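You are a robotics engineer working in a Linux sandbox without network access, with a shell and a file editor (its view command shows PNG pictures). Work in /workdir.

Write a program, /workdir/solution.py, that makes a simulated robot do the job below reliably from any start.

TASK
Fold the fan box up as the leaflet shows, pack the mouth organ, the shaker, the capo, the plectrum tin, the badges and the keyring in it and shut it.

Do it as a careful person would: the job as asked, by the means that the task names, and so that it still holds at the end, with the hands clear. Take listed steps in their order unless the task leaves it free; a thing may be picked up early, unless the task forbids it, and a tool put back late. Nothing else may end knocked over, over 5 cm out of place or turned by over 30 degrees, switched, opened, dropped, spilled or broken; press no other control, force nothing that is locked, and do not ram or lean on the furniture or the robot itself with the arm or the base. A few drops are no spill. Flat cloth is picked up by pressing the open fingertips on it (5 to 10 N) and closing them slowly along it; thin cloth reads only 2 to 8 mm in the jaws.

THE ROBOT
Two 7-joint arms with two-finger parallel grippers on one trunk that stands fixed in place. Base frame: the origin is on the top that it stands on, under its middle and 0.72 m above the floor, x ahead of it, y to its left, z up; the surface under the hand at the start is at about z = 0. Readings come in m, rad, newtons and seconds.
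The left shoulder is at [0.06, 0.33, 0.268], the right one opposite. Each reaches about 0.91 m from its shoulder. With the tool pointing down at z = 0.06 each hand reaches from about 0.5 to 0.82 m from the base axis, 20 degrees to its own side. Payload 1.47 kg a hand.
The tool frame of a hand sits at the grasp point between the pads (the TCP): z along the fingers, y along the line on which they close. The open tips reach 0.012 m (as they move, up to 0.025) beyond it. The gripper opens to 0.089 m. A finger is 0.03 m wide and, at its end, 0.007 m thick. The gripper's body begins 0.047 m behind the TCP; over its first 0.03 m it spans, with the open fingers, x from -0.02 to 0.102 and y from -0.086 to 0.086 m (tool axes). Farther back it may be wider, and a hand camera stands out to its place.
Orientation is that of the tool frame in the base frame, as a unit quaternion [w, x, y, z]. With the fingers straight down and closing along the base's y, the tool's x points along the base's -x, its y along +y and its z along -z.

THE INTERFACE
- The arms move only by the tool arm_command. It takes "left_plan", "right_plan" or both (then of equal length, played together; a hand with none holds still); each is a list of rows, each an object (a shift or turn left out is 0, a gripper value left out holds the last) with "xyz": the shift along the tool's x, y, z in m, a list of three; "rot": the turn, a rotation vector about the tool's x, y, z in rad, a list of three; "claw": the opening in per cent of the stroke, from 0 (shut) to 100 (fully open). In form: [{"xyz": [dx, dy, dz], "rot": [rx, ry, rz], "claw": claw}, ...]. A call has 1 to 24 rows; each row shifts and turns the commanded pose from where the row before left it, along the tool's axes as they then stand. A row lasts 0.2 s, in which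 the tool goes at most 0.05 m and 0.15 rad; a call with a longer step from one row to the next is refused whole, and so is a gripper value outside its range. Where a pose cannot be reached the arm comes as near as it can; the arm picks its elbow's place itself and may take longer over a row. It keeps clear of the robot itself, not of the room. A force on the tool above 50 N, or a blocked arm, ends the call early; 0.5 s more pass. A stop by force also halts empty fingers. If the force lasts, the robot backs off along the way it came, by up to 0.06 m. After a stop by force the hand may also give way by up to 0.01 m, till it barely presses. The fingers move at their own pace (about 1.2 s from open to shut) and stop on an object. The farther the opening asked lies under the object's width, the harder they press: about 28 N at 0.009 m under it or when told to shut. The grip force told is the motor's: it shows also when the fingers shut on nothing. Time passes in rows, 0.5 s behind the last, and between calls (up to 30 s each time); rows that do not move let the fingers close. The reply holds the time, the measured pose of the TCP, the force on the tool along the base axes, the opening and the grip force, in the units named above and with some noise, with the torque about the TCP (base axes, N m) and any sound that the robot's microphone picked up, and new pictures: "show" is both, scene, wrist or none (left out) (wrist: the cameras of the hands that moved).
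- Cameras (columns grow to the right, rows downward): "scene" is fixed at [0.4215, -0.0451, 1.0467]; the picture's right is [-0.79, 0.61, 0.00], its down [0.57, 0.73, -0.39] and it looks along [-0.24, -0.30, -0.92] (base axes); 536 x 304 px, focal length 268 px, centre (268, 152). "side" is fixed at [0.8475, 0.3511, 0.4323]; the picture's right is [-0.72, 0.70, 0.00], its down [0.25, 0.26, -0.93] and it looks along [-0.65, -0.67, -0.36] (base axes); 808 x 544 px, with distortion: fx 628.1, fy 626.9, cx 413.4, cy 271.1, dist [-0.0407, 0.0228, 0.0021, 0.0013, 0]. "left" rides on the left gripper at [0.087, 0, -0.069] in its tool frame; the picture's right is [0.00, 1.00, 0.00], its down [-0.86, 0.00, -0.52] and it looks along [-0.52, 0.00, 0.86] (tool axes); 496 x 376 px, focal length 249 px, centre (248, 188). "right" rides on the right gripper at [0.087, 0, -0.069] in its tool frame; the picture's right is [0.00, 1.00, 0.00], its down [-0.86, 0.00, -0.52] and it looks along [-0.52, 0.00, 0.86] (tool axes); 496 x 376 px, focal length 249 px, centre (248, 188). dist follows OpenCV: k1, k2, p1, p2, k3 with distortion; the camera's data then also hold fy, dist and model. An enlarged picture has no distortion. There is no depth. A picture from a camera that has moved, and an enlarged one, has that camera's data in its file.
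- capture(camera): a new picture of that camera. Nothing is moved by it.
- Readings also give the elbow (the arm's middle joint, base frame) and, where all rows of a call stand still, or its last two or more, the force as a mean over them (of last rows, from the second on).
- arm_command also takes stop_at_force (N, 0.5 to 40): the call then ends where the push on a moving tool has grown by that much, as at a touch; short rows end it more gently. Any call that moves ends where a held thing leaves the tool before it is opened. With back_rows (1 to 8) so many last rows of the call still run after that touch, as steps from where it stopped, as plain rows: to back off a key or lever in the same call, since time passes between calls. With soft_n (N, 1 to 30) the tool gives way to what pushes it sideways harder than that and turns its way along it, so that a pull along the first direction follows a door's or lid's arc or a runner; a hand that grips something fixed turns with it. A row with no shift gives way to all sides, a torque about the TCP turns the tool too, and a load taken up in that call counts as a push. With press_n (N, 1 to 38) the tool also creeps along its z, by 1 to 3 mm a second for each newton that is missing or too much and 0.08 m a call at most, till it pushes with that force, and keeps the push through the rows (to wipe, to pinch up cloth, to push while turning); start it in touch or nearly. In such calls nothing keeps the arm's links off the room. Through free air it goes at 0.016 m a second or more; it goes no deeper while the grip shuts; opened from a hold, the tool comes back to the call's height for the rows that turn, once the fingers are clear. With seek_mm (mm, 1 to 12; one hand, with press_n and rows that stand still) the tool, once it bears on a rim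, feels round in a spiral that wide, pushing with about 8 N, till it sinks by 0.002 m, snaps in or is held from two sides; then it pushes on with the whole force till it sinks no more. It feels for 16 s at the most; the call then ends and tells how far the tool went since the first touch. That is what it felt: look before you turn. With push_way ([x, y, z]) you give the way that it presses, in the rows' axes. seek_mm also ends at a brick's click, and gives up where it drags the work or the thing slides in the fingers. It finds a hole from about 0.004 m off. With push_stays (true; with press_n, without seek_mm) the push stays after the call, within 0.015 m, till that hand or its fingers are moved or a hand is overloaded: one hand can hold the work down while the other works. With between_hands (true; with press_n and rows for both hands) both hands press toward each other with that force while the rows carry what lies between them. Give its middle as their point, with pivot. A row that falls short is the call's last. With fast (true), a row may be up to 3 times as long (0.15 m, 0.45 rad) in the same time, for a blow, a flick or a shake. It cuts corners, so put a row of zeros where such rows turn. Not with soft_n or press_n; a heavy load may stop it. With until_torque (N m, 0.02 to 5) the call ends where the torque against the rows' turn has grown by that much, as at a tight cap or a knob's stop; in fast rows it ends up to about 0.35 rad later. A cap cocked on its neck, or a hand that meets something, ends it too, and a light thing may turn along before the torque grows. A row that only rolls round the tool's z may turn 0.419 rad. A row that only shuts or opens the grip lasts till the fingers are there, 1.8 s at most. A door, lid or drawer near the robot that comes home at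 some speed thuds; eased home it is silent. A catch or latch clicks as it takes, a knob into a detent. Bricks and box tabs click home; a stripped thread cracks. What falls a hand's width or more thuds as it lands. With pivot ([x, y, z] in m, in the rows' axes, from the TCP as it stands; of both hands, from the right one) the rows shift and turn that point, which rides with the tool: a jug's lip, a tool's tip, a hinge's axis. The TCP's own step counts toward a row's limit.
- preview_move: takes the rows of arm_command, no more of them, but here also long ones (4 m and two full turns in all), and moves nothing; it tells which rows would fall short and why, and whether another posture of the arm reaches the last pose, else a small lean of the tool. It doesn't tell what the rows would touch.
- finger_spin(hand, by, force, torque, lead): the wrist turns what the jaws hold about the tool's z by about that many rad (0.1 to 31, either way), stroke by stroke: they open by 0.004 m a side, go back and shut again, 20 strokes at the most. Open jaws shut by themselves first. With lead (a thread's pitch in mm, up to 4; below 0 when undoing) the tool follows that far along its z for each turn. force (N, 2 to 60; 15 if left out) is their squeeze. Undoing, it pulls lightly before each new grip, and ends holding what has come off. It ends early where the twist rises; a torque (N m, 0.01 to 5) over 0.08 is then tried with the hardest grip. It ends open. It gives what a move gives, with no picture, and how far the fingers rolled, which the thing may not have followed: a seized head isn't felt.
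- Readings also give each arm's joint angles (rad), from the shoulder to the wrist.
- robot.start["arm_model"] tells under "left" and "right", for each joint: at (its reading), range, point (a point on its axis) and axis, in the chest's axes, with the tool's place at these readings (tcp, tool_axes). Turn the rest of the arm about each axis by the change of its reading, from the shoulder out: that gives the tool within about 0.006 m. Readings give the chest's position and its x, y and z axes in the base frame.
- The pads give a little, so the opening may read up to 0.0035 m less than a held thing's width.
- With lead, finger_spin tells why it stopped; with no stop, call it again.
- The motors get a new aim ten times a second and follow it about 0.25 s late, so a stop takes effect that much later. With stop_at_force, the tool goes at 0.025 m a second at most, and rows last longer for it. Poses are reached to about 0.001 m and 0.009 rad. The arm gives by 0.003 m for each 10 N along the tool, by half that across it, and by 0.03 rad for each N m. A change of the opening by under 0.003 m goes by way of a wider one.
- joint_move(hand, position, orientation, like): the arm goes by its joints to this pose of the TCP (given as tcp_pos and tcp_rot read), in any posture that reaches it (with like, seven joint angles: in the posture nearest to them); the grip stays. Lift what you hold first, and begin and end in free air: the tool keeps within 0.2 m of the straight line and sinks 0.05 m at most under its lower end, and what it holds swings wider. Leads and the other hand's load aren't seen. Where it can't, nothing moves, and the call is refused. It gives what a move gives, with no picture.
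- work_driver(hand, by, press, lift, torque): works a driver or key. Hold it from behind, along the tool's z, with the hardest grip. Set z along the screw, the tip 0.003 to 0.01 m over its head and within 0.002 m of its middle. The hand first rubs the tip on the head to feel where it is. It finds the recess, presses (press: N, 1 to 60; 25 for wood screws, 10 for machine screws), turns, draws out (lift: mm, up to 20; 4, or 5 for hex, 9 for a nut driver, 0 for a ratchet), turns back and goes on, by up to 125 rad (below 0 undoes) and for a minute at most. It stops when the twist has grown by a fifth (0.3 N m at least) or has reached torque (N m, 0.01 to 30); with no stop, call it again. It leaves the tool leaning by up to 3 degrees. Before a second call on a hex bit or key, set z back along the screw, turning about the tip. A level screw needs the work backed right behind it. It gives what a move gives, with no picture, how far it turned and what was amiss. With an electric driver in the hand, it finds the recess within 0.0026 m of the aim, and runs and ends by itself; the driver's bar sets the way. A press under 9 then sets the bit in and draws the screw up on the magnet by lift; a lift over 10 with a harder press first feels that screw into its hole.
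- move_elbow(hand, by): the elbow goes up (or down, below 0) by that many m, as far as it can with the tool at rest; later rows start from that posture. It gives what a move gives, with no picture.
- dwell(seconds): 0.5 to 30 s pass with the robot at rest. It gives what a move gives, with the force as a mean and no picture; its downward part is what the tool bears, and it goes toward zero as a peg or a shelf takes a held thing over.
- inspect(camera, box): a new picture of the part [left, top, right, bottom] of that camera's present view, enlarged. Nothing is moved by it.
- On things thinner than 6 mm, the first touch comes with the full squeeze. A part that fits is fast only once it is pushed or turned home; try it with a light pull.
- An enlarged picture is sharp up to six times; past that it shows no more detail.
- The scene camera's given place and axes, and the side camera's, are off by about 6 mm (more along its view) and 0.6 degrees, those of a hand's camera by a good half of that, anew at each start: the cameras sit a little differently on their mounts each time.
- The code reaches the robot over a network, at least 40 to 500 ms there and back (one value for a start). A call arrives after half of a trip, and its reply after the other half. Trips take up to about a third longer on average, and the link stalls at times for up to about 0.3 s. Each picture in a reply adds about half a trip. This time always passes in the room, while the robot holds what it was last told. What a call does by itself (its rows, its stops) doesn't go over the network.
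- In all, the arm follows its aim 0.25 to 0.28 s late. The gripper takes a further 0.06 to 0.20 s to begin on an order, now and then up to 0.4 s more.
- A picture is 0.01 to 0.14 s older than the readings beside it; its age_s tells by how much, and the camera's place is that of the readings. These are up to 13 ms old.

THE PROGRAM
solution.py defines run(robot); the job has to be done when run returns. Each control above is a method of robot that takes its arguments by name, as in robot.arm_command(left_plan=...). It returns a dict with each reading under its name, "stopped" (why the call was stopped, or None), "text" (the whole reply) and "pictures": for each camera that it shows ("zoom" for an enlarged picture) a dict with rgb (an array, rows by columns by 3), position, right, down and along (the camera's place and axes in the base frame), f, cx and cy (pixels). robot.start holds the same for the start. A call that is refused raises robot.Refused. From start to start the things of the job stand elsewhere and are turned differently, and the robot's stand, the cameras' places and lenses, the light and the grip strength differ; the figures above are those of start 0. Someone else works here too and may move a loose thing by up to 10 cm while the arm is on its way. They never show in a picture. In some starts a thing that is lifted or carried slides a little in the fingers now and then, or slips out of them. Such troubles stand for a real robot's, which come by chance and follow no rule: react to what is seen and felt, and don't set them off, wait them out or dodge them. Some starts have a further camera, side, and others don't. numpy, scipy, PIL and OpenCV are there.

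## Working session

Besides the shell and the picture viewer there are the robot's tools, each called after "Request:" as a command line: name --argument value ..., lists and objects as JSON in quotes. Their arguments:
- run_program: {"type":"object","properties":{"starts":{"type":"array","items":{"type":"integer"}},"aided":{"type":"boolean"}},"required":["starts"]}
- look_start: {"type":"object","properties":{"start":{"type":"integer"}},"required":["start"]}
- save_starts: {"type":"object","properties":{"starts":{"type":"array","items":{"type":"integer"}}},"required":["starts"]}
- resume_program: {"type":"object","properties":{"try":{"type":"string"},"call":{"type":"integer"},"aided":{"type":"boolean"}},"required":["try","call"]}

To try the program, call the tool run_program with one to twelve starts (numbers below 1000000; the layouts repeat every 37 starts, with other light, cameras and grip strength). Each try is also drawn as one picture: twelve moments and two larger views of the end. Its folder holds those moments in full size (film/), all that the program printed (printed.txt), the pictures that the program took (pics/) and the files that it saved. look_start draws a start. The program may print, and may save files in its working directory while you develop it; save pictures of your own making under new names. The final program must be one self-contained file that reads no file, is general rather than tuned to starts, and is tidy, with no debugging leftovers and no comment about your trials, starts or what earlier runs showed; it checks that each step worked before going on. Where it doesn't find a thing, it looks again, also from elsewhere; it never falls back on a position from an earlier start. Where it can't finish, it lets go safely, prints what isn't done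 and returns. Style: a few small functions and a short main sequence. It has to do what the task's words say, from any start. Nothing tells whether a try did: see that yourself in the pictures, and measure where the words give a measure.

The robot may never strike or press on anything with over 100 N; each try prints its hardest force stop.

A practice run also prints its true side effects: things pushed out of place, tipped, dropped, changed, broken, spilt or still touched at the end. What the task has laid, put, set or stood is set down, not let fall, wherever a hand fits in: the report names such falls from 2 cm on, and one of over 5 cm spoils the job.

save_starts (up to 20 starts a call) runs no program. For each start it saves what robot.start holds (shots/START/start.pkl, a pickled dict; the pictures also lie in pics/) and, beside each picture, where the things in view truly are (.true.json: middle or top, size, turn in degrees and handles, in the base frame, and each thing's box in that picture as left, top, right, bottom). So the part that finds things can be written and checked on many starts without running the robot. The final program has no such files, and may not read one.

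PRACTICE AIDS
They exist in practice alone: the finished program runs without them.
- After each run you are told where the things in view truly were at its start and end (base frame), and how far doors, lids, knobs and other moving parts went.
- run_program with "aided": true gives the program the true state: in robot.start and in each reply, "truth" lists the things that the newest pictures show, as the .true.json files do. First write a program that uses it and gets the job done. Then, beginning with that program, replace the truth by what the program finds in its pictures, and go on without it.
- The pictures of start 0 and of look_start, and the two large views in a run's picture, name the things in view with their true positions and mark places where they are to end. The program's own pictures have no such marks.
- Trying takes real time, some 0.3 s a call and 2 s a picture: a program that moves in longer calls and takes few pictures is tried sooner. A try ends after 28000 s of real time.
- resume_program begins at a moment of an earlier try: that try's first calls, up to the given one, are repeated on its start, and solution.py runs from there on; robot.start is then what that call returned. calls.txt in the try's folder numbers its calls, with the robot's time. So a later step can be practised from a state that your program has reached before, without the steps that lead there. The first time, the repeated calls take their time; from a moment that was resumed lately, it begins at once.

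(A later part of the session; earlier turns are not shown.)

```bash
cd /workdir && sed -n 620,1100p final.py
```

```text
    facing = np.sign(np.sum((eye - box.shifts) * box.turns[:, :, 2], 1))
    marks = EDGES + np.outer(facing[EDGE_PANEL], Z) * CARD / 2
    pixels, along, out = (view.project(box.placed(marks + d, EDGE_PANEL)) for d in (0, 0.001 * np.cross(Z, NORMALS), 0.001 * NORMALS))
    normals = (along - pixels)[:, ::-1] * (1, -1)
    normals *= (np.sign(np.sum(normals * (out - pixels), 1)) / (np.linalg.norm(normals, axis=1) + 1e-9))[:, None]
    inside, outside = box.face_hit(eye, view.rays(np.vstack([pixels - 1.5 * normals, pixels + (1 + 3 * ON_CREASE[:, None]) * normals]))).reshape(2, -1)
    steps = np.arange(-reach - 1, reach + 1.1, 0.5)
    lines = pixels[:, None] + steps[:, None] * normals[:, None]
    use = (inside == EDGE_PANEL) & (outside < 0) & view.sees(lines).all(1)
    profile = sample(view.teal, lines)[use]
    drop = profile[:, :-4] - profile[:, 4:]
    best = (drop * (1 - 0.3 * abs(steps[2:-2]) / reach)).argmax(1)
    near = (abs(np.arange(drop.shape[1]) - best[:, None]) <= 2) * drop.clip(0) ** 2 + 1e-9
    return marks[use], EDGE_PANEL[use], pixels[use], normals[use], near @ steps[2:-2] / near.sum(1), drop.max(1)


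def support(views, box):
    """How well the pictures bear out the edges and the faces of this box."""
    score = 0.0
    for view in views:
        *_, offsets, contrasts = seen_edges(view, box, 3)
        score += np.sum(np.clip(contrasts / 0.4, 0, 1) * (1 - (offsets / 4) ** 2) - 0.4)
        pixels = grid(np.arange(5, view.teal.shape[1], 10), np.arange(5, view.teal.shape[0], 10)).reshape(1, -1, 3)[..., :2]
        covered = (box.face_hit(view.camera()[0], view.rays(pixels[0])) >= 0) & view.sees(pixels)[0]
        score += 0.5 * np.sum(np.sign(sample(view.teal, pixels)[0, covered] - 0.25))
    return score


def agreement(views, box, reach=3):
    """The share of the box's edges that the views show where they belong."""
    contrasts = np.concatenate([seen_edges(view, box, reach)[-1] for view in views])
    return (np.sum(contrasts > 0.2) + 5) / (len(contrasts) + 10)


def fit(views, box, creases=(), mounts=(), reaches=(8, 4, 2, 2), without=()):
    """Adjusts the box's place, the named creases and the given camera mounts to the edges in the views."""
    first = np.r_[box.c[:2], box.yaw, [box[name] for name in creases], np.ravel(mounts)]
    spread = np.r_[0.01, 0.01, 3, [8] * len(creases), ([0.002] * 3 + [0.003] * 3) * len(mounts)]

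    def unpack(change):
        values = first + change * spread
        for mount, value in zip(mounts, values[3 + len(creases):].reshape(-1, 6)):
            mount[:] = value
        return Box(*values[:3], {**box.angles, **{name: max(angle, -90 if 'ear' in name else -2) for name, angle in zip(creases, values[3:])}})

    def errors(change, found):
        now = unpack(change)
        return np.concatenate([change] + [
            (np.sum((view.project(now.placed(marks, panels)) - pixels) * normals, 1) - offsets)[(contrasts > 0.2) & trusted[panels]]
            for view, (marks, panels, pixels, normals, offsets, contrasts) in zip(views, found)])
    change, trusted = np.zeros(len(first)), np.array([not hangs_on(name, without) for name in NAMES])
    for reach in reaches:
        found = [seen_edges(view, unpack(change), reach) for view in views]
        change = least_squares(errors, change, args=(found,), loss='cauchy', f_scale=reach / 3, max_nfev=8).x
    return unpack(change)


def search(views, box, reach, turns):
    """The place within reach, and the turn, at which the box covers teal and its outline borders on something else."""
    local, best = box.at(Frame(0, 0, 0)), []
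    shifts = grid(*[np.linspace(-reach, reach, 21)] * 2).reshape(-1, 1, 3)
    faces, ring = local.placed(FACES, FACE_PANEL)[::2], local.placed(EDGES + 0.012 * NORMALS, EDGE_PANEL)[::2]
    open_ring = [ring[box.face_hit(view.camera()[0], box.point(ring) - view.camera()[0]) < 0] for view in views]
    for yaw in box.yaw + np.asarray(turns):
        frame, score = Frame(*box.c[:2], yaw), 0
        for view, around in zip(views, open_ring):
            for points, weight in ((faces, 1), (around, -1)):
                pixels = view.project(frame.point(points) + shifts)
                score = score + weight * np.sum(view.sees(pixels) * (sample(view.teal, pixels) - 0.25), 1)
        best.append((score.max(), Frame(*(box.c + shifts[score.argmax(), 0])[:2], yaw)))
    return box.at(max(best, key=lambda b: b[0])[1])


def find_box(views, box):
    """The box, folded as given, round its last place or wherever the views show most teal."""
    teal = sum(view.sees(pixels) & (sample(view.teal, pixels) > 0.3) for view in views for pixels in [view.project(DESK)])
    i, j = np.unravel_index(cv2.blur((teal > 0).astype(np.float32), (50, 50)).argmax(), teal.shape)
    rough = [search(views, one, 0.16, range(0, 360, 8)) for one in (box, box.at(Frame(*DESK[i, j, :2], 0)))]
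    return max((fit(views, search(views, one, 0.02, range(-6, 7, 2)), reaches=(12, 6, 3)) for one in rough), key=partial(support, views))


def find_folds(views, box, choices):
    """From each list of choices the folds that fit the views best; then all are adjusted together."""
    box = fit(views, box, reaches=(16, 8, 4), without=[name for options in choices for name in options[0]])
    for options in choices:
        likely = sorted((box.folded(option) for option in [{}] + options), key=partial(support, views))[-3:]
        box = max((fit(views, one, list(options[0]), reaches=(8, 4, 2)) for one in likely), key=partial(support, views))
    fixed = LOCKED if box.rolled() else {}
    return fit(views, box.folded(fixed), [name for name in NAMES if abs(box[name]) > 3 and name not in fixed], reaches=(4, 2, 2))


def angles(name, first, last, step=6):
    return [{name: angle} for angle in range(first, last + 1, step)]


def crossed(some, others):
    return [{**one, **other} for one in some for other in others]


# ---------------------------------------------------------------- seeing the desk and the things on it

WOOD, GREY = np.array([0.27, -0.43]), np.array([0.06, -0.08])
Item = namedtuple('Item', 'name size corner chroma slot')
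ITEMS = [Item('mouth organ', (0.104, 0.03, 0.022), 0.001, (1.05, -0.25), (-0.057, 0.028, 90)),
         Item('shaker', (0.07, 0.034, 0.02), 0.005, (0.37, -0.48), (-0.002, -0.037, 90)),
         Item('capo', (0.074, 0.032, 0.017), 0.001, (0.16, -0.17), (-0.007, 0.043, 90)),
         Item('plectrum tin', (0.06, 0.035, 0.016), 0.005, (0.28, -1.15), (0.052, -0.04, 90)),
         Item('badges', (0.048, 0.048, 0.018), 0.024, (0.67, -0.85), (0.05, 0.036, 0)),
         Item('keyring', (0.046, 0.038, 0.019), 0.001, (0.14, -0.19), (-0.055, -0.052, 90))]
BOARD = (0.25, 0.21, 0.008)


def chroma(colour):
    return colour[..., ::2] - colour[..., 1:2]


def colour_cast(views, box):
    """How the wood round the flat blank looks to a camera, against how it looks in plain light."""
    ring = box.placed(EDGES + 0.02 * NORMALS, EDGE_PANEL)[None]
    return np.median(np.vstack([chroma(sample(view.colour, pixels))[view.sees(pixels) & (sample(view.teal, pixels) < 0)]
                                for view in views for pixels in [view.project(ring)]]), 0) - WOOD


def edge_turns(image):
    """For each pixel, the way its edge runs, as cosine and sine of twice the angle; weak edges count less."""
    dx, dy = (np.atleast_3d(cv2.Sobel(image, cv2.CV_32F, *order)) / 8 for order in ((1, 0), (0, 1)))
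    return np.stack([(dx * dx - dy * dy).sum(2), (2 * dx * dy).sum(2)], 2) / ((dx * dx + dy * dy).sum(2, keepdims=True) + 0.005)


def rectangle(size, corner, yaw, steps):
    """How deep the points of a square grid lie in a rectangle with round corners."""
    beyond = abs(grid(steps, steps) @ turn(Z, yaw))[..., :2] - np.array(size[:2]) / 2 + corner
    return corner - np.linalg.norm(beyond.clip(0), axis=2) - beyond.max(2).clip(None, 0)


def mean_under(image, stencil):
    weight = np.linalg.norm(np.atleast_3d(stencil), axis=2).sum()
    return cv2.matchTemplate(image.astype(np.float32), (stencil / weight).astype(np.float32), cv2.TM_CCORR)


def best_match(scores, points):
    """The highest of the scores, which are given for each turn, and the frame at which it is reached."""
    yaw = max(scores, key=lambda yaw: scores[yaw].max())
    i, j = np.add(np.unravel_index(scores[yaw].argmax(), scores[yaw].shape), (len(points) - len(scores[yaw])) // 2)
    return scores[yaw].max(), Frame(*points[i, j, :2], yaw)


def find_item(view, item, near, reach, bottom, cell=0.0015):
    """How well, and where within reach of the point near, the item's outline and colour fit the view best."""
    k = int(np.hypot(*item.size[:2]) / 2 / cell) + 3
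    inner, outer = (np.arange(-n, n + 1) * cell for n in (k, k + int(reach / cell)))
    points = grid(near[0] + outer, near[1] + outer, bottom + item.size[2])
    pixels = view.project(points)
    colour, clear, tint = sample(view.colour, pixels), view.sees(pixels), item.chroma - GREY
    seen = chroma(cv2.blur(colour, (2, 2))) - view.lens.cast - GREY
    off = seen - np.clip(seen @ tint / (tint @ tint), 0.6, 1.4)[..., None] * tint
    edges, alike = edge_turns(colour) * clear[..., None], np.exp(-np.sum(off ** 2, 2) / (0.022 + 0.03 * tint @ tint)) * clear
    scores = {}
    for yaw in range(0, 180 if item.size[0] > item.size[1] else 1, 3):
        depth = rectangle(item.size, item.corner, yaw, inner) / cell
        rim = edge_turns(depth.astype(np.float32)) * np.exp(-2.2 * depth ** 2)[..., None]
        scores[yaw] = mean_under(edges, rim) * (0.25 + 0.75 * mean_under(alike, abs(depth - 3) < 1.7))
    return best_match(scores, points)


def find_board(wood, other):
    """A patch of the board's size with wood all round it."""
    depths = {yaw: rectangle(BOARD, 0, yaw, np.arange(-36, 37) * CELL) for yaw in range(0, 180, 3)}
    score, board = best_match({yaw: mean_under(other, depth > 0) * mean_under(wood, abs(depth + 0.012) < 0.008)
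                               for yaw, depth in depths.items()}, DESK)
    if score < 0.4:
        raise Trouble('the board with the gifts is not to be seen')
    return board


def signed_distance(mask):
    """How deep each cell lies in the mask; below zero outside it."""
    inside, outside = (cv2.distanceTransform(m.astype(np.uint8), cv2.DIST_L2, 5) for m in (mask, ~mask))
    return CELL * (np.minimum(inside, 200) - np.minimum(outside, 200))


def patches(mask, narrowest, area):
    """The outlines, in cells, of the mask's larger parts."""
    solid = cv2.morphologyEx(mask.astype(np.uint8), cv2.MORPH_OPEN, np.ones([round(narrowest / CELL)] * 2, np.uint8))
    return [c for c in cv2.findContours(solid, cv2.RETR_EXTERNAL, cv2.CHAIN_APPROX_NONE)[0] if cv2.contourArea(c) * CELL ** 2 > area]


def filled(outlines):
    return cv2.drawContours(np.zeros(DESK.shape[:2], np.uint8), outlines, -1, 1, cv2.FILLED) > 0


class Desk:
    """How deep each spot lies in the desk's top, in the gift board, and in the board or a standing leaflet."""

    def __init__(self, views, box):
        seen, light = np.zeros(DESK.shape[:2], bool), np.zeros(DESK.shape[:2])
        for view in views:
            pixels = view.project(DESK)
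            colour = sample(cv2.blur(view.colour, (3, 3)), pixels)
            wood = np.linalg.norm(chroma(colour) - view.lens.cast - WOOD, axis=2) < 0.15
            seen |= view.sees(pixels)
            light = np.maximum(light, view.sees(pixels) * wood * np.exp(colour[..., 1]))
        lit = filled(patches(light > 0.45 * np.percentile(light[light > 0], 75), 0.025, 0.03))
        rows, columns = (np.flatnonzero(lit.sum(axis) * CELL > 0.08) for axis in (1, 0))
        top = np.zeros_like(lit)
        top[rows[0]:rows[-1] + 1, columns[0]:columns[-1] + 1] = True
        other = seen & (light == 0) & (cdist(DESK.reshape(-1, 3), box.points()[::2]).min(1).reshape(seen.shape) > 0.02)
        board = find_board(light > 0, other)
        self.top, self.middle_of_board = signed_distance(top), board.c
        self.board = signed_distance((abs(board.local(DESK)) < np.array(BOARD) / 2).all(2))
        sheets = filled([cv2.convexHull(c) for c in patches(other & (self.top > 0.015) & (self.board < -0.03), 0.02, 0.008)])
        self.taken = np.maximum(self.board, signed_distance(sheets))
        feet = [DESK[i, j] for outline in patches(sheets, CELL, 0) for j, i in outline[::6, 0]]
        self.sheet_balls = np.array([[x + z / 2, y, z, 0.02] for x, y, _ in feet if 0.1 < x < 0.62
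                                     for z in np.arange(0.02, 0.28, 0.04)]).reshape(-1, 4)
        self.board_balls = np.array([[*p, 0.033] for p in DESK[::7, ::7][self.board[::7, ::7] > 0.01]])

    @staticmethod
    def depth(field, points):
        """How deep the points lie in the top, the board or what is taken."""
        cells = np.round((np.asarray(points) - DESK[0, 0])[..., :2] / CELL).astype(int).clip(0, np.array(field.shape) - 1)
        return field[cells[..., 0], cells[..., 1]]


# ---------------------------------------------------------------- looking and making room

LENS = np.array([0.087, 0, -0.069])
ROOM, LEAST_ROOM = 0.015, 0.003
Step = namedtuple('Step', 'name panel plan act done choices', defaults=((),))


class Job:
    """Ways for the working hand, each a list of strokes, poses for the holding hand, and what speaks against each pair."""

    def __init__(self, ways, holds=(), costs=0.0):
        self.ways, self.holds, self.costs = ways, holds, costs + np.zeros((len(ways), max(len(holds), 1)))


def view_poses(target, eye, o=None):
    """Poses of a hand whose camera looks from eye, clear of the fingers, at the target."""
    ray = unit(target - eye)
    aim = Rotation.from_rotvec(np.cross(ray, Z)).as_matrix()
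    turns = [aim @ down(side, -side, 22) for side in (turn(Z, heading) @ X for heading in range(0, 360, 30))]
    return [Pose(eye - R @ LENS, R, o) for R in turns]


def alone(poses):
    return [[pose._replace(o=OPEN)] for pose in poses]


class Bench:
    """The robot at the desk, with what it knows of the desk, the box and the gifts."""

    def __init__(self, robot):
        self.arms, self.box, self.desk, self.places = Arms(robot), Box(0, 0, 0), None, {}
        self.planner, self.pressed, self.laid, self.let_go, self.tried = self.arms.planner, set(), set(), {}, []
        self.lenses = {hand: Lens(np.zeros(6), np.zeros(2)) for hand in HANDS}

    def picture(self, hand):
        robot = [MAST] + [part for h in HANDS for part in (self.arms.balls(h), self.planner.arms[h].column(0.07))]
        return View(self.arms.call('capture', camera=hand)['pictures'][hand], self.lenses[hand], np.vstack(robot))

    def view_from_above(self, target, height, hands=HANDS):
        poses = [pose for d in (0, 0.06) for pose in view_poses(target, target + [d, 0, height], OPEN)]
        plan = self.planner.alone(alone(poses), np.repeat([0, 0.005], 12), hands)
        self.arms.travel(plan.hand, poses[plan.index], plan.q)
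        return self.picture(plan.hand)

    def overview(self, x):
        views = []
        for hand, side in zip(HANDS, (1, -1)):
            views += [self.view_from_above(np.array([x, side * y, 0]), 0.5, [hand]) for y in (0.58, 0.33, 0.05)]
            self.arms.park(hand)
        return views

    def views_of_box(self, avoid=()):
        """One picture from either hand, with the box lengthwise in it, and turned away from the views to avoid."""
        middle = self.box.points().mean(0) * [1, 1, 0]
        above = np.array([max(middle[0], 0.2), middle[1], self.arms.height + 0.18])
        sides = [[pose for d in (0, 0.08) for pose in view_poses(middle, above + [d, y, 0])] for y in (0.14, -0.14)]
        costs = [np.array([0.01 * abs(pose.R[:, 1] @ self.box.R[:, 0]) + 0.02 * tilt(pose) for pose in poses]) for poses in sides]
        for view, poses, cost in zip(avoid, sides, costs):
            cost += [0.01 * pose.R[:, 1] @ view.picture['right'] for pose in poses]
        plans = self.planner.together(*map(alone, sides), np.add.outer(*costs))
        for hand in HANDS:
            self.arms.rise(hand)
        for plan, poses in zip(plans, sides):
            self.arms.travel(plan.hand, poses[plan.index], plan.q)
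        return [self.picture(plan.hand) for plan in plans]

    def survey(self):
        """Finds the flat box, learns from it how the cameras sit and tint, and maps the desk."""
        for hand in HANDS:
            self.arms.shift(hand, (0.38 - self.arms.aim[hand].p[2]) * Z, step=0.04)
        for hand in HANDS:
            self.arms.park(hand)
        views = []
        for x in (0.28, 0.4, 0.2):
            views += self.overview(x)
            self.box = find_box(views, self.box)
            if agreement(views, self.box, 6) > 0.6:
                break
        else:
            raise Trouble('the flat box is not to be seen')
        self.arms.height = 0.2
        near = self.views_of_box()
        views += near + self.views_of_box(near)
        self.box = fit(views, self.box, mounts=[lens.mount for lens in self.lenses.values()], reaches=(12, 8, 4, 2, 2))
        for lens in self.lenses.values():
            lens.cast[:] = colour_cast([view for view in views if view.lens is lens], self.box)
        self.desk = Desk(views, self.box)
        self.know(self.box)

    def know(self, box):
        self.box, self.arms.height = box, max(0.15, box.points()[:, 2].max() + 0.07)
        self.planner.things = np.vstack([self.desk.sheet_balls, self.desk.board_balls])

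    def look(self, choices=()):
        """Finds the box again: first where it ought to be, then anywhere in view, then all over the desk."""
        self.places.clear()
        views = self.views_of_box()
        box = find_folds(views, self.box, choices)
        for wide in (False, True):
            if agreement(views, box) < 0.6:
                views = views + self.overview(0.3) if wide else views
                box = max(box, find_folds(views, find_box(views, self.box), choices), key=partial(support, views))
        if agreement(views, box) < 0.45:
            raise Trouble('the box is not to be seen')
        self.know(box)

    def check(self, hand, reach):
        """Makes sure that the box is still where it was."""
        if agreement([self.picture(hand)], self.box, reach) < 0.35:
            raise Trouble('the box has been moved')

    def approach(self, plan, pose, other_holds=False):
        """Brings the hand down to the pose, with a look at the box before and after."""
        self.arms.over(plan, pose, other_holds)
        self.check(plan.hand, 5)
        self.arms.lower(plan.hand, pose)
        self.check(plan.hand, 10)

    def plan(self, job, frame):
        """The working and the holding hand's plans for a job, were the box at this frame."""
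        paths = [[frame.pose(pose) for pose in outline(way)] for way in job.ways]
        costs = np.array([0.03 * tilt(path[1]) + self.at_brink(path[2]) for path in paths])
        if not job.holds:
            return self.planner.alone(paths, costs + job.costs[:, 0]), None
        holds = [frame.pose(pose) for pose in job.holds]
        loose = self.desk.depth(self.desk.top, [pose.p for pose in holds]) < 0.025
        awry = np.array([0.03 * tilt(pose) + 0.025 * abs(pose.R[2, 1]) for pose in holds])
        return self.planner.together(paths, [[lifted(pose), pose] for pose in holds], job.costs + np.add.outer(costs, loose + awry))

    def at_brink(self, pose):
        """Whether a fingertip that is set on the desk might catch on its edge."""
        return bool(lower_tip(pose)[2] < 0.012 and -0.02 < self.desk.depth(self.desk.top, lower_tip(pose)) < 0.025)

    def leeway(self, frame):
        """How far the box at this frame is from tipping off the desk, from other things and from the unseen desk
        behind the robot, and how far its upright card is from the robot's feet; flat card passes under them."""
        points = frame.point(self.box.local(self.box.placed(EDGES, EDGE_PANEL)))
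        corners = self.desk.depth(self.desk.top, frame.point(PANELS['floor'].corners))
        middles = self.desk.depth(self.desk.top, [frame.c, points.mean(0)])
        feet = cdist(points[points[:, 2] > 0.006, :2], [(0, 0)] + [arm.foot[:2] for arm in self.planner.arms.values()])
        return np.array([min(corners.min() + 0.04, middles.min() - 0.045), -self.desk.depth(self.desk.taken, points).max() - 0.012,
                         points[:, 0].min() + 0.03, (feet - (0.045, 0.065, 0.065)).min(initial=1)])

    def way_to(self, goal):
        """A free way for the box to the goal, if there is one: straight, or else by lying lengthwise before the robot."""
        least, middle = np.minimum(self.leeway(self.box) - 0.003, 0), Frame(0.24, 0, 180 * round(self.box.yaw / 180))
        for way in [self.box.toward(goal, 33)] + [self.box.toward(middle, 21) + middle.toward(goal, 21)[1:]] * bool(walls(self.box)):
            if all((self.leeway(frame) >= least).all() for frame in way[1:-1]):
                return way[::4]

    def station(self, steps, patience, spacing, enough=0.02):
        """The room at the place that leaves the arms most for all these steps, and the box's way there."""
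        frames = [Frame(x, y, self.box.yaw + turned) for x in np.arange(0.18, 0.41, 0.02) for y in np.arange(-0.28, 0.29, 0.04)
                  for turned in (range(-110, 111, 10) if walls(self.box) else [0])]
        focus = np.mean([PANELS[step.panel].hinge for step in steps], 0) * 0.7
        frames.sort(key=lambda f: np.linalg.norm((f.point(focus) - 0.35 * X) * (1, 0.5, 0)) + 0.3 * apart(f, self.box))
        tried = []
        for frame in frames:
            if any(apart(frame, way[-1]) < spacing - room for room, way in tried) or self.leeway(frame).min() < 0:
                continue
            room, way = 1.0, self.way_to(frame)
            if way:
                for plan in [step.plan for step in steps] + [lambda bench, _: plan_slide(bench, way)]:
                    room = min(room, plan(self, frame)[0].room) if room > 0 else room
                tried.append((max(room, 0), way))
                if room > enough or len(tried) > patience:
                    break
        return max(tried, key=lambda t: t[0], default=(0, None))

    def make_room(self, steps, room):
        """Slides the box to where there is more room for the first step, if it can be also for the next ones; tells whether it did."""
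        more = max(room + 0.004, LEAST_ROOM)
        for count, patience, spacing, needed in [(3, 15, 0.045, ROOM), (1, 60, 0.045, max(more, 0.008))] + [(1, 200, 0.028, more)] * int(room < 0.008):
            better, way = self.station(steps[:count], patience, spacing)
            if better > needed:
                slide(self, way)
                return True
        if room < LEAST_ROOM:
            raise Trouble('there is no place at which the arms have room for the %s' % steps[0].name)
        return False


def apart(frame, other):
    return np.linalg.norm(frame.c - other.c) + 0.003 * abs(frame.yaw - other.yaw)


def outline(way):
    """The few poses by which a way, a list of strokes, is judged."""
    return [lifted(way[0][0])] + [pose for stroke in way for pose in stroke[::max(1, (len(stroke) - 1) // 4)]]


def walls(box):
    """The walls that stand upright enough to be taken hold of."""
    return [name for name in ('right side', 'left side', 'front wall') if box[name] > (82 if name == 'front wall' else 70)]


def wall_grips(names):
    return [Pose(PANELS[name].hinge - 0.003 * (name == 'front wall') * out + 0.052 * Z, turn(out, slant) @ down(camera * np.cross(Z, out)), 0.05)
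            for name in names for out in [PANELS[name].out] for camera in (1, -1) for slant in (0, -20, 20)]


def slide_grips(box):
    """The box is moved by a wall or, while it has none, by fingertips pressed on the blank near its middle."""
    return wall_grips(walls(box)) or holds([(x, y) for x in (0, -0.06, 0.06) for y in (0.06, 0.0)], box.local(box.c + X), np.ones((1, 3)))


def plan_slide(bench, way):
    grips = slide_grips(bench.box)
    paths = [[frame.pose(grip) for frame in way] for grip in grips]
    costs = np.array([0.03 * tilt(grip) + 0.1 * np.linalg.norm(grip.p - 0.06 * Y) * (grip.o == 0) for grip in grips])
    plan = bench.planner.alone([outline([path]) for path in paths], costs)
    return plan, paths[plan.index]


def slide(bench, way):
    arms, (plan, path) = bench.arms, plan_slide(bench, way)
    arms.park(other_hand(plan.hand))
    bench.approach(plan, lifted(path[0], 0.04))
    if walls(bench.box):
        with arms.pinching(plan.hand, path[0].o):
            arms.go(plan.hand, [pose._replace(o=0) for pose in path[1:]])
    else:
        arms.press(plan.hand, path[0], -10 * Z)
        arms.shift(plan.hand, way[-1].c - way[0].c, step=0.008)
    bench.box = bench.box.at(way[-1])


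# ---------------------------------------------------------------- folding

RIM = np.array([[sx * 0.092, y, 0.048] for sx in (1, -1) for y in np.arange(-0.14, 0.141, 0.02)]
               + [[sx * 0.0925, y, 0.04] for sx in (1, -1) for y in np.arange(0.18, 0.31, 0.02)]
               + [[sx * x, sy * 0.088, 0.047] for sx in (1, -1) for sy in (1, -1) for x in (0.045, 0.065, 0.085)])


def standing(folds):
    """Points of the card that stand off the desk when it is folded so."""
    points = Box(0, 0, 0).folded(folds).points()
    return points[points[:, 2] > 0.025]


def clears(pose, upright):
    """Whether the hand, but for its fingertips, stays off these points of upright card."""
    return gap(pose.p + HAND[2:, :3] @ pose.R.T, HAND[2:, 3], upright, 0.003) > 0


def holds(points, away, upright=RIM):
    """Poses of shut fingertips on the card at the points, leaning roughly away from the work."""
    leans = [(away, 12), (away, 30)] + [(turn(Z, a) @ away, 30) for a in (-90, -45, 45, 90)]
    poses = [tips_at(np.r_[point[:2], CARD], down(turn(Z, a) @ X, *lean))
             for point in points for a in (0, 90, 180, 270) for lean in leans]
    return [pose for pose in poses if clears(pose, upright)]


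def hold_and_reach(bench, job, push=-14 * Z):
    """One hand holds the card down; the other comes to the start of its way, which is returned.
    Should the step have to be done again, another way and another hold are preferred."""
    arms, box, (work, hold) = bench.arms, bench.box, bench.plan(job, bench.box)
```

```bash
cd /workdir && sed -n 1100,1400p final.py
```

```text
    arms, box, (work, hold) = bench.arms, bench.box, bench.plan(job, bench.box)
    way = [[box.pose(pose) for pose in stroke] for stroke in job.ways[work.index]]
    job.costs[work.index] += 0.004
    if hold:
        job.costs[:, hold.index] += 0.004
        pose = box.pose(job.holds[hold.index])
        bench.approach(hold, lifted(pose, 0.04))
        arms.press(hold.hand, pose, box.R @ push)
    else:
        arms.park(other_hand(work.hand))
    bench.approach(work, way[0][0], other_holds=bool(hold))
    return work.hand, way


def round_crease(first, last, r, last_r=None, out=0.0, z=0.0):
    """Pairs of distance out from a crease and height, on an arc round it."""
    return [(r * cos(a) + out, r * sin(a) + z) for r, a in zip(np.linspace(r, last_r or r, 9), np.linspace(first, last, 9))]


def scoop_job(name, width, along, inside, bend, o=0.05, first=32):
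    """A pad meets the edge of a flat panel, lifts it by friction and bends it upright. Then the shut
    fingertips lay it over and take it down by its free edge."""
    hinge, out = PANELS[name].hinge, PANELS[name].out
    lift = [((width - 0.008) * cos(a), (width - 0.008) * sin(a)) for a in range(0, first + 1, 8)]
    sweep = [(width + 0.011, 0.025)] + round_crease(70, 128, width - 0.011, out=0.009, z=0.001)
    sweep += [(width * cos(a) + 0.004, width * sin(a) - 0.0005) for a in (131, 141, 152, 163)]

    def way(start, R):
        strokes = [[tips_at(start + out * d + Z * z, R, o, out) for d, z in stroke]
                   for stroke in ([(width + 0.009, 0.006), (width + 0.009, 0)], lift, bend)]
        return strokes + [[tips_at(start + out * d + Z * z, R) for d, z in sweep]] * name.endswith(('side', 'wing'))
    side = np.cross(Z, out)
    starts = [hinge + abs(side) * s for s in along]
    ways = [way(start, turn(out, slant) @ down(camera * side, out, 6)) for start in starts for camera in (1, -1) for slant in (0, -25, 25)]
    poses = [holds([start - out * d for d in inside], -out) for start in starts]
    in_line = np.equal.outer(np.arange(len(ways)) // 6, [k for k, some in enumerate(poses) for _ in some])
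    slanted = np.arange(len(ways))[:, None] % 3 > 0
    return Job(ways, sum(poses, []), ~in_line + 0.006 * slanted)


def push_edge(bench, hand, start, pose, inward, newtons):
    """Sets the pad on the desk and pushes it against the card's edge; returns how far past the pose it had to go."""
    arms, on_desk = bench.arms, bench.desk.depth(bench.desk.top, lower_tip(start)) > 0
    idle, extra = arms.force(hand), 0.0
    for sink in (0.0022, 0.0033, 0.0044) if on_desk else (0.0005,):
        arms.go(hand, moved(start, -sink * Z), step=0.002, rest=2)
        if (arms.force(hand) - idle)[2] > 2:
            break
    sink += 0.0002 * newtons * max(0, inward @ arms.to_shoulder(hand))
    for _ in range(4):
        arms.go(hand, moved(pose, inward * extra - sink * Z), step=0.004, rest=2)
        missing = newtons + (arms.force(hand) - idle) @ inward
        if missing < 2:
            break
        extra += min(missing / 1500, 0.005)
    return extra if missing < newtons / 2 else None


def lift_edge(bench, hand, hover, desk, lift, inward, newtons):
    """A first short lift leaves the edge off the desk, so that the pad can then take it from lower down."""
    arms = bench.arms
    for more in (0, 1, 3, 5):
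        arms.settle(hand, hover)
        idle = arms.force(hand)
        extra = push_edge(bench, hand, desk, lift[0], inward, newtons + more)
        if extra is None:
            arms.shift(hand, 0.01 * Z)
            continue
        arms.go(hand, [moved(pose, inward * extra) for pose in lift[1:]], step=0.008, rest=2)
        lifting = (idle - arms.force(hand)) @ inward > 1.5
        arms.go(hand, [moved(lift[-1], -0.03 * inward), moved(hover, 0.02 * Z - 0.005 * inward)])
        if lifting:
            return extra
    raise Trouble('the pad slips off the edge of the card')


def lay_over(arms, hand, sweep, out):
    """Card springs back by half, so the panel is bent as far as it goes."""
    arms.go(hand, [lifted(arms.aim[hand], 0.09), lifted(sweep[0], 0.09)._replace(o=None)])
    arms.shut(hand)
    arms.go(hand, sweep[:-4])
    arms.follow(hand, sweep[-4:], out)
    for _ in range(4):
        if arms.force(hand)[2] < 16:
            arms.shift(hand, -0.003 * Z + 0.001 * arms.to_shoulder(hand), step=0.003, rest=2)
    arms.go(hand, moved(sweep[-4], 0.03 * Z - 0.01 * out), step=0.012)


def scoop(bench, job, name, newtons=17):
    arms, angle, out = bench.arms, bench.box[name], PANELS[name].out
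    hand, ((hover, desk), lift, bend, *sweep) = hold_and_reach(bench, job, newtons * (0.35 * out - 1.8 * Z))
    inward = bench.box.R @ -out
    if angle < 38 or not sweep:
        extra = lift_edge(bench, hand, hover, desk, lift, inward, newtons) if angle < 8 else 0.004
        arms.go(hand, hover)
        arms.go(hand, [desk, moved(bend[0], inward * extra / 2)], step=0.005)
        arms.go(hand, [moved(pose, inward * extra / 2) for pose in bend[1:]], step=0.015, rest=2)
        arms.go(hand, [bend[-2], bend[-3]])
    if sweep:
        lay_over(arms, hand, sweep[0], -inward)
    arms.rise(hand)


def against(point, push, R, off=0.0):
    """Shut fingertips at the back of an upright panel through the point, to be pushed that way."""
    thick = abs(push @ R[:, 0]) * 0.015 + abs(push @ R[:, 1]) * 0.01 + max(0, -push @ R[:, 2]) * (0.052 - point[2])
    return tips_at(point - push * (thick + CARD / 2 + off), R)


def ear_job(name, first=-45, last=165, spots=(0.03, 0.115), upright=RIM):
    """Shut fingertips sweep an upright ear round its crease. They lean away from it or meet it with their narrow
    side, so that they push low down, the side does not lean in and the ear's tip does not dig into the card under it."""
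    sx, sy = np.sign(PANELS[name].hinge[:2])

    def behind(angle):
        return sx * X * cos(angle) + sy * Y * sin(angle)

    def at(R, angle, off=0.0):
        point = np.array([sx * 0.0965, sy * 0.088, np.interp(angle, (40, 96), (0.007, 0.014))]) + 0.04 * behind(angle + 90)
        return against(point, -behind(angle), R, off)
    turns = [down(side * behind(camera), behind(to), lean) for side in (1, -1) for camera, to, lean in ((30, 40, 7), (30, 100, 21), (0, 90, 20))]
    turns += [down(side, *lean) for side in (X, -X, Y, -Y) for lean in ((X, 0), (-sx * X, 20))] * (first > 0)
    ways = [[[at(R, first - 20, 0.006)] + [at(R, angle) for angle in np.linspace(first, last, 20)]] for R in turns]
    points = [(-sx * x, -sy * y) for x in (-0.03, 0.03) for y in spots]
    return Job(ways, holds(points, unit([-0.5 * sx, -sy, 0]), upright), 0.008 * abs(np.array(turns)[:, :1, 1]))


def fold_ear(bench, job, name):
    hand, (sweep,) = hold_and_reach(bench, job, -18 * Z)
    bench.arms.go(hand, sweep[1:-3], stop_at_force=8)
    bench.arms.go(hand, sweep[-3:], stop_at_force=12)
    bench.arms.go(hand, sweep[:-9:-2] + [sweep[8]])
    bench.arms.rise(hand)


def press_ear(bench, job, name):
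    fold_ear(bench, job, name)
    bench.pressed.add(name)


def on_creases(start, lengths, angles, s, off):
    """The point s along the last panel and off outside it, in a chain of three creases from the floor's edge at start."""
    turned = np.cumsum([*angles, -90])
    y, z = np.array([*lengths, s, off]) @ np.column_stack([cos(turned), sin(turned)])
    return np.array([0, start + np.sign(start) * y, CARD / 2 + z])


def on_front(wall, rim, inner, s):
    return on_creases(-0.0915, (0.051, 0.0065), (wall, rim, inner), s, 0)


def on_lid(wall, lid, flap, s, off=0.0):
    return on_creases(0.0915, (0.051, 0.1731), (wall, lid, flap), s, off)


def leaning(camera, slant, lean):
    """Fingers that close along the box's y, slanted toward its side and leaning toward its front."""
    return turn(X, lean) @ turn(Y, slant) @ down(camera * X)


def finger_at(point, side, R, o):
    """The pose with the tip of the finger toward the box's front (side -1) or back (side 1) at the point."""
    return Pose(point - R @ [0, side * np.sign(R[1, 1]) * o / 2, tip(o)], R, o)


def curl_job():
    """The fingers hold the inner wall and half the rim, and take the front wall and the rim through these angles."""
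    states = ((42, 17), (36, 45), (30, 70), (26, 90), (24, 105))
    return Job([[[Pose(on_front(wall, rim, 0, tip(CARD) * cos(slant) + 0.014 * abs(sin(slant)) - 0.004), leaning(camera, slant, 90 - wall - rim), 0.07)
                  for wall, rim in states]] for camera in (1, -1) for slant in (0, -20, 20)])


def curl(bench, job, name):
    hand, (path,) = hold_and_reach(bench, job)
    with bench.arms.pinching(hand, 0.05):
        bench.arms.go(hand, [pose._replace(o=0) for pose in path[1:] + path[-2:0:-1]])
    bench.arms.rise(hand)


def square_job(name):
    return Job([[[moved(grip, -0.008 * Z)] * 2] for grip in wall_grips([name])])


def square(bench, job, name):
    """A pinch leaves the side upright."""
    hand, ((grip, _),) = hold_and_reach(bench, job)
    with bench.arms.pinching(hand, grip.o):
        bench.pressed.add(name)
    bench.arms.rise(hand)


def lock_job():
    """The outer fingertip stands the wall up while the inner one rolls the inner wall over the ears and down.
    The pinch then rocks, so that the inner pad draws the tabs off the floor on their way to the slots."""
    reach = [(0.105, 0.035, 50, 0.05), (0.05, 0.04, 50, 0.05), (0.022, 0.045, 50, 0.05)]
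    roll = [(0.004, 0.046 - 0.001 * k, 50 - 10 * k, 0.05 - 0.0036 * k) for k in range(6)]
    roll += [(0.003, z, 0, o) for z, o in ((0.037, 0.028), (0.033, 0.025), (0.028, 0.024), (0.022, 0.024), (0.016, 0.024))]

    def way(camera, slant):
        strokes = [[finger_at(np.array([0, -0.0915 - d, z]), -1, leaning(camera, slant, lean), o) for d, z, lean, o in stroke] for stroke in (reach, roll)]
        return strokes + [[Pose(np.array([0, -0.0875, 0.035]) - 0.008 * R[:, 2], R, 0.034) for lean in (-17, -4) for R in [leaning(camera, slant, lean)]]]
    return Job([way(camera, slant) for camera in (1, -1) for slant in (0, -12, 12)], holds([(x, y) for x in (-0.03, 0.03) for y in (0.04, 0.115)], Y))


def pinch_home(bench, hand, tilted, upright):
    """Pinches the inner wall home and presses the rim till the tabs click."""
    arms = bench.arms
    arms.go(hand, tilted)
    arms.rise(other_hand(hand))
    arms.go(hand, tilted._replace(o=0.02), rest=2)
    with arms.pinching(hand, upright.o):
        arms.go(hand, Pose(upright.p, upright.R, 0), step=0.0005, rest=2)
    arms.go(hand, lifted(upright, 0.1))
    arms.shut(hand)
    arms.press(hand, Pose(bench.box.point([0, -0.087, 0.055]) - upright.R[:, 2] * tip(0), upright.R, 0), -12 * Z)
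    arms.rise(hand)


def lock(bench, job, name):
    arms, (hand, (reach, roll, (tilted, upright))) = bench.arms, hold_and_reach(bench, job)
    if bench.box.rolled():
        arms.go(hand, [lifted(reach[0], 0.12), lifted(upright, 0.1)._replace(o=0.045)])
        arms.go(hand, upright._replace(o=0.045), stop_at_force=8)
    else:
        arms.heard.clear()
        arms.go(hand, reach)
        arms.follow(hand, roll, bench.box.R @ Y)
    pinch_home(bench, hand, tilted, upright)


def back_job():
    """Held by its flap, the lid has its crease broken and then draws the back wall up."""
    states = [(0, 0, 0), (1, 12, 4), (2, 24, 8), (3, 36, 12), (15, 30, 12), (30, 24, 14), (45, 18, 18), (60, 15, 25),
              (72, 13, 31), (83, 12, 38), (92, 12, 44)]
    paths = [[Pose(on_lid(wall, lid, 90 + lean - wall - lid, 0.042), leaning(camera, slant, lean), 0) for wall, lid, lean in states]
             for camera in (1, -1) for slant in (0, -20, 20)]
    ways = [[[moved(path[0], 0.012 * Y)._replace(o=0.085)], path] for path in paths]
    raised = standing({**LOCKED, 'back wall': 90, 'lid': 18, 'flap': 45, 'right wing': 100, 'left wing': 100})
    return Job(ways, holds([(x, y) for x in (-0.03, 0, 0.03) for y in (-0.02, 0.005, 0.03)], -Y, raised))


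def raise_back(bench, job, name):
    arms, (hand, (_, path)) = bench.arms, hold_and_reach(bench, job, -20 * Z)
    arms.go(hand, path[0]._replace(o=0.03), step=0.003)
    arms.height = 0.29
    with arms.pinching(hand, 0.085):
        arms.go(hand, path[1:], step=0.012, rest=2)
        arms.go(hand, path[-2:5:-1], step=0.02)
    arms.rise(hand)


# ---------------------------------------------------------------- packing

CLEARLY, FAINTLY = 0.62, 0.4


def in_box(bench, point):
    return (abs(bench.box.local(point)[:2]) < 0.095).all()


def bottom_at(bench, point):
    """The height of what a thing at this point lies on."""
    on_card = cdist([point[:2]], bench.box.points()[:, :2]).min() < 0.012
    return BOARD[2] if bench.desk.depth(bench.desk.board, point) > 0 else CARD * on_card


def spot(bench, view, item, near, reach, least):
    """Notes where the view shows the item, if it fits at least so well; returns the score and the place.
    An item that has not been set down in the box may have fallen on top of the others."""
    bottoms = [bottom_at(bench, near)] + [0.021] * bool(in_box(bench, near) and bench.laid and item not in bench.laid)
    score, place = max((find_item(view, item, near, reach, bottom) for bottom in bottoms), key=lambda sighting: sighting[0])
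    if score > least:
        bench.places[item] = place
    return score, place


def seek(bench, item):
    """Looks for the item where it was let go, on the board, in the box and round them till it is seen clearly; else takes the best sighting."""
    board, box, sightings = bench.desk.middle_of_board, bench.box.c, []
    last = bench.let_go.get(item, board)
    likely = [box if item in bench.laid else last, board, box, (board + box) / 2, (board + last) / 2]
    for target in likely + [board + 0.1 * X, board - 0.1 * Y, board + 0.1 * Y, bench.box.point(0.2 * Y), last + 0.1 * X]:
        view = bench.view_from_above(target, bench.arms.height + 0.08)
        sightings.append({one: spot(bench, view, one, target, 0.2, CLEARLY) for one in ITEMS if one not in bench.places}[item])
        if item in bench.places:
            break
    score, place = max(sightings, key=lambda sighting: sighting[0])
    if score < FAINTLY:
        raise Trouble('the %s is not to be seen' % item.name)
    bench.places[item] = place
    return place


def slot_of(item, frame, flip=0):
    return Frame(*frame.point([*item.slot[:2], 0])[:2], frame.yaw + item.slot[2] + flip)


def is_packed(bench, item):
    """Whether the item has been set down and lies in its slot, out of the way of the lid's wings and flap."""
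    place = bench.places.get(item) or seek(bench, item)
    middle = bench.box.local(place.c)[:2]
```

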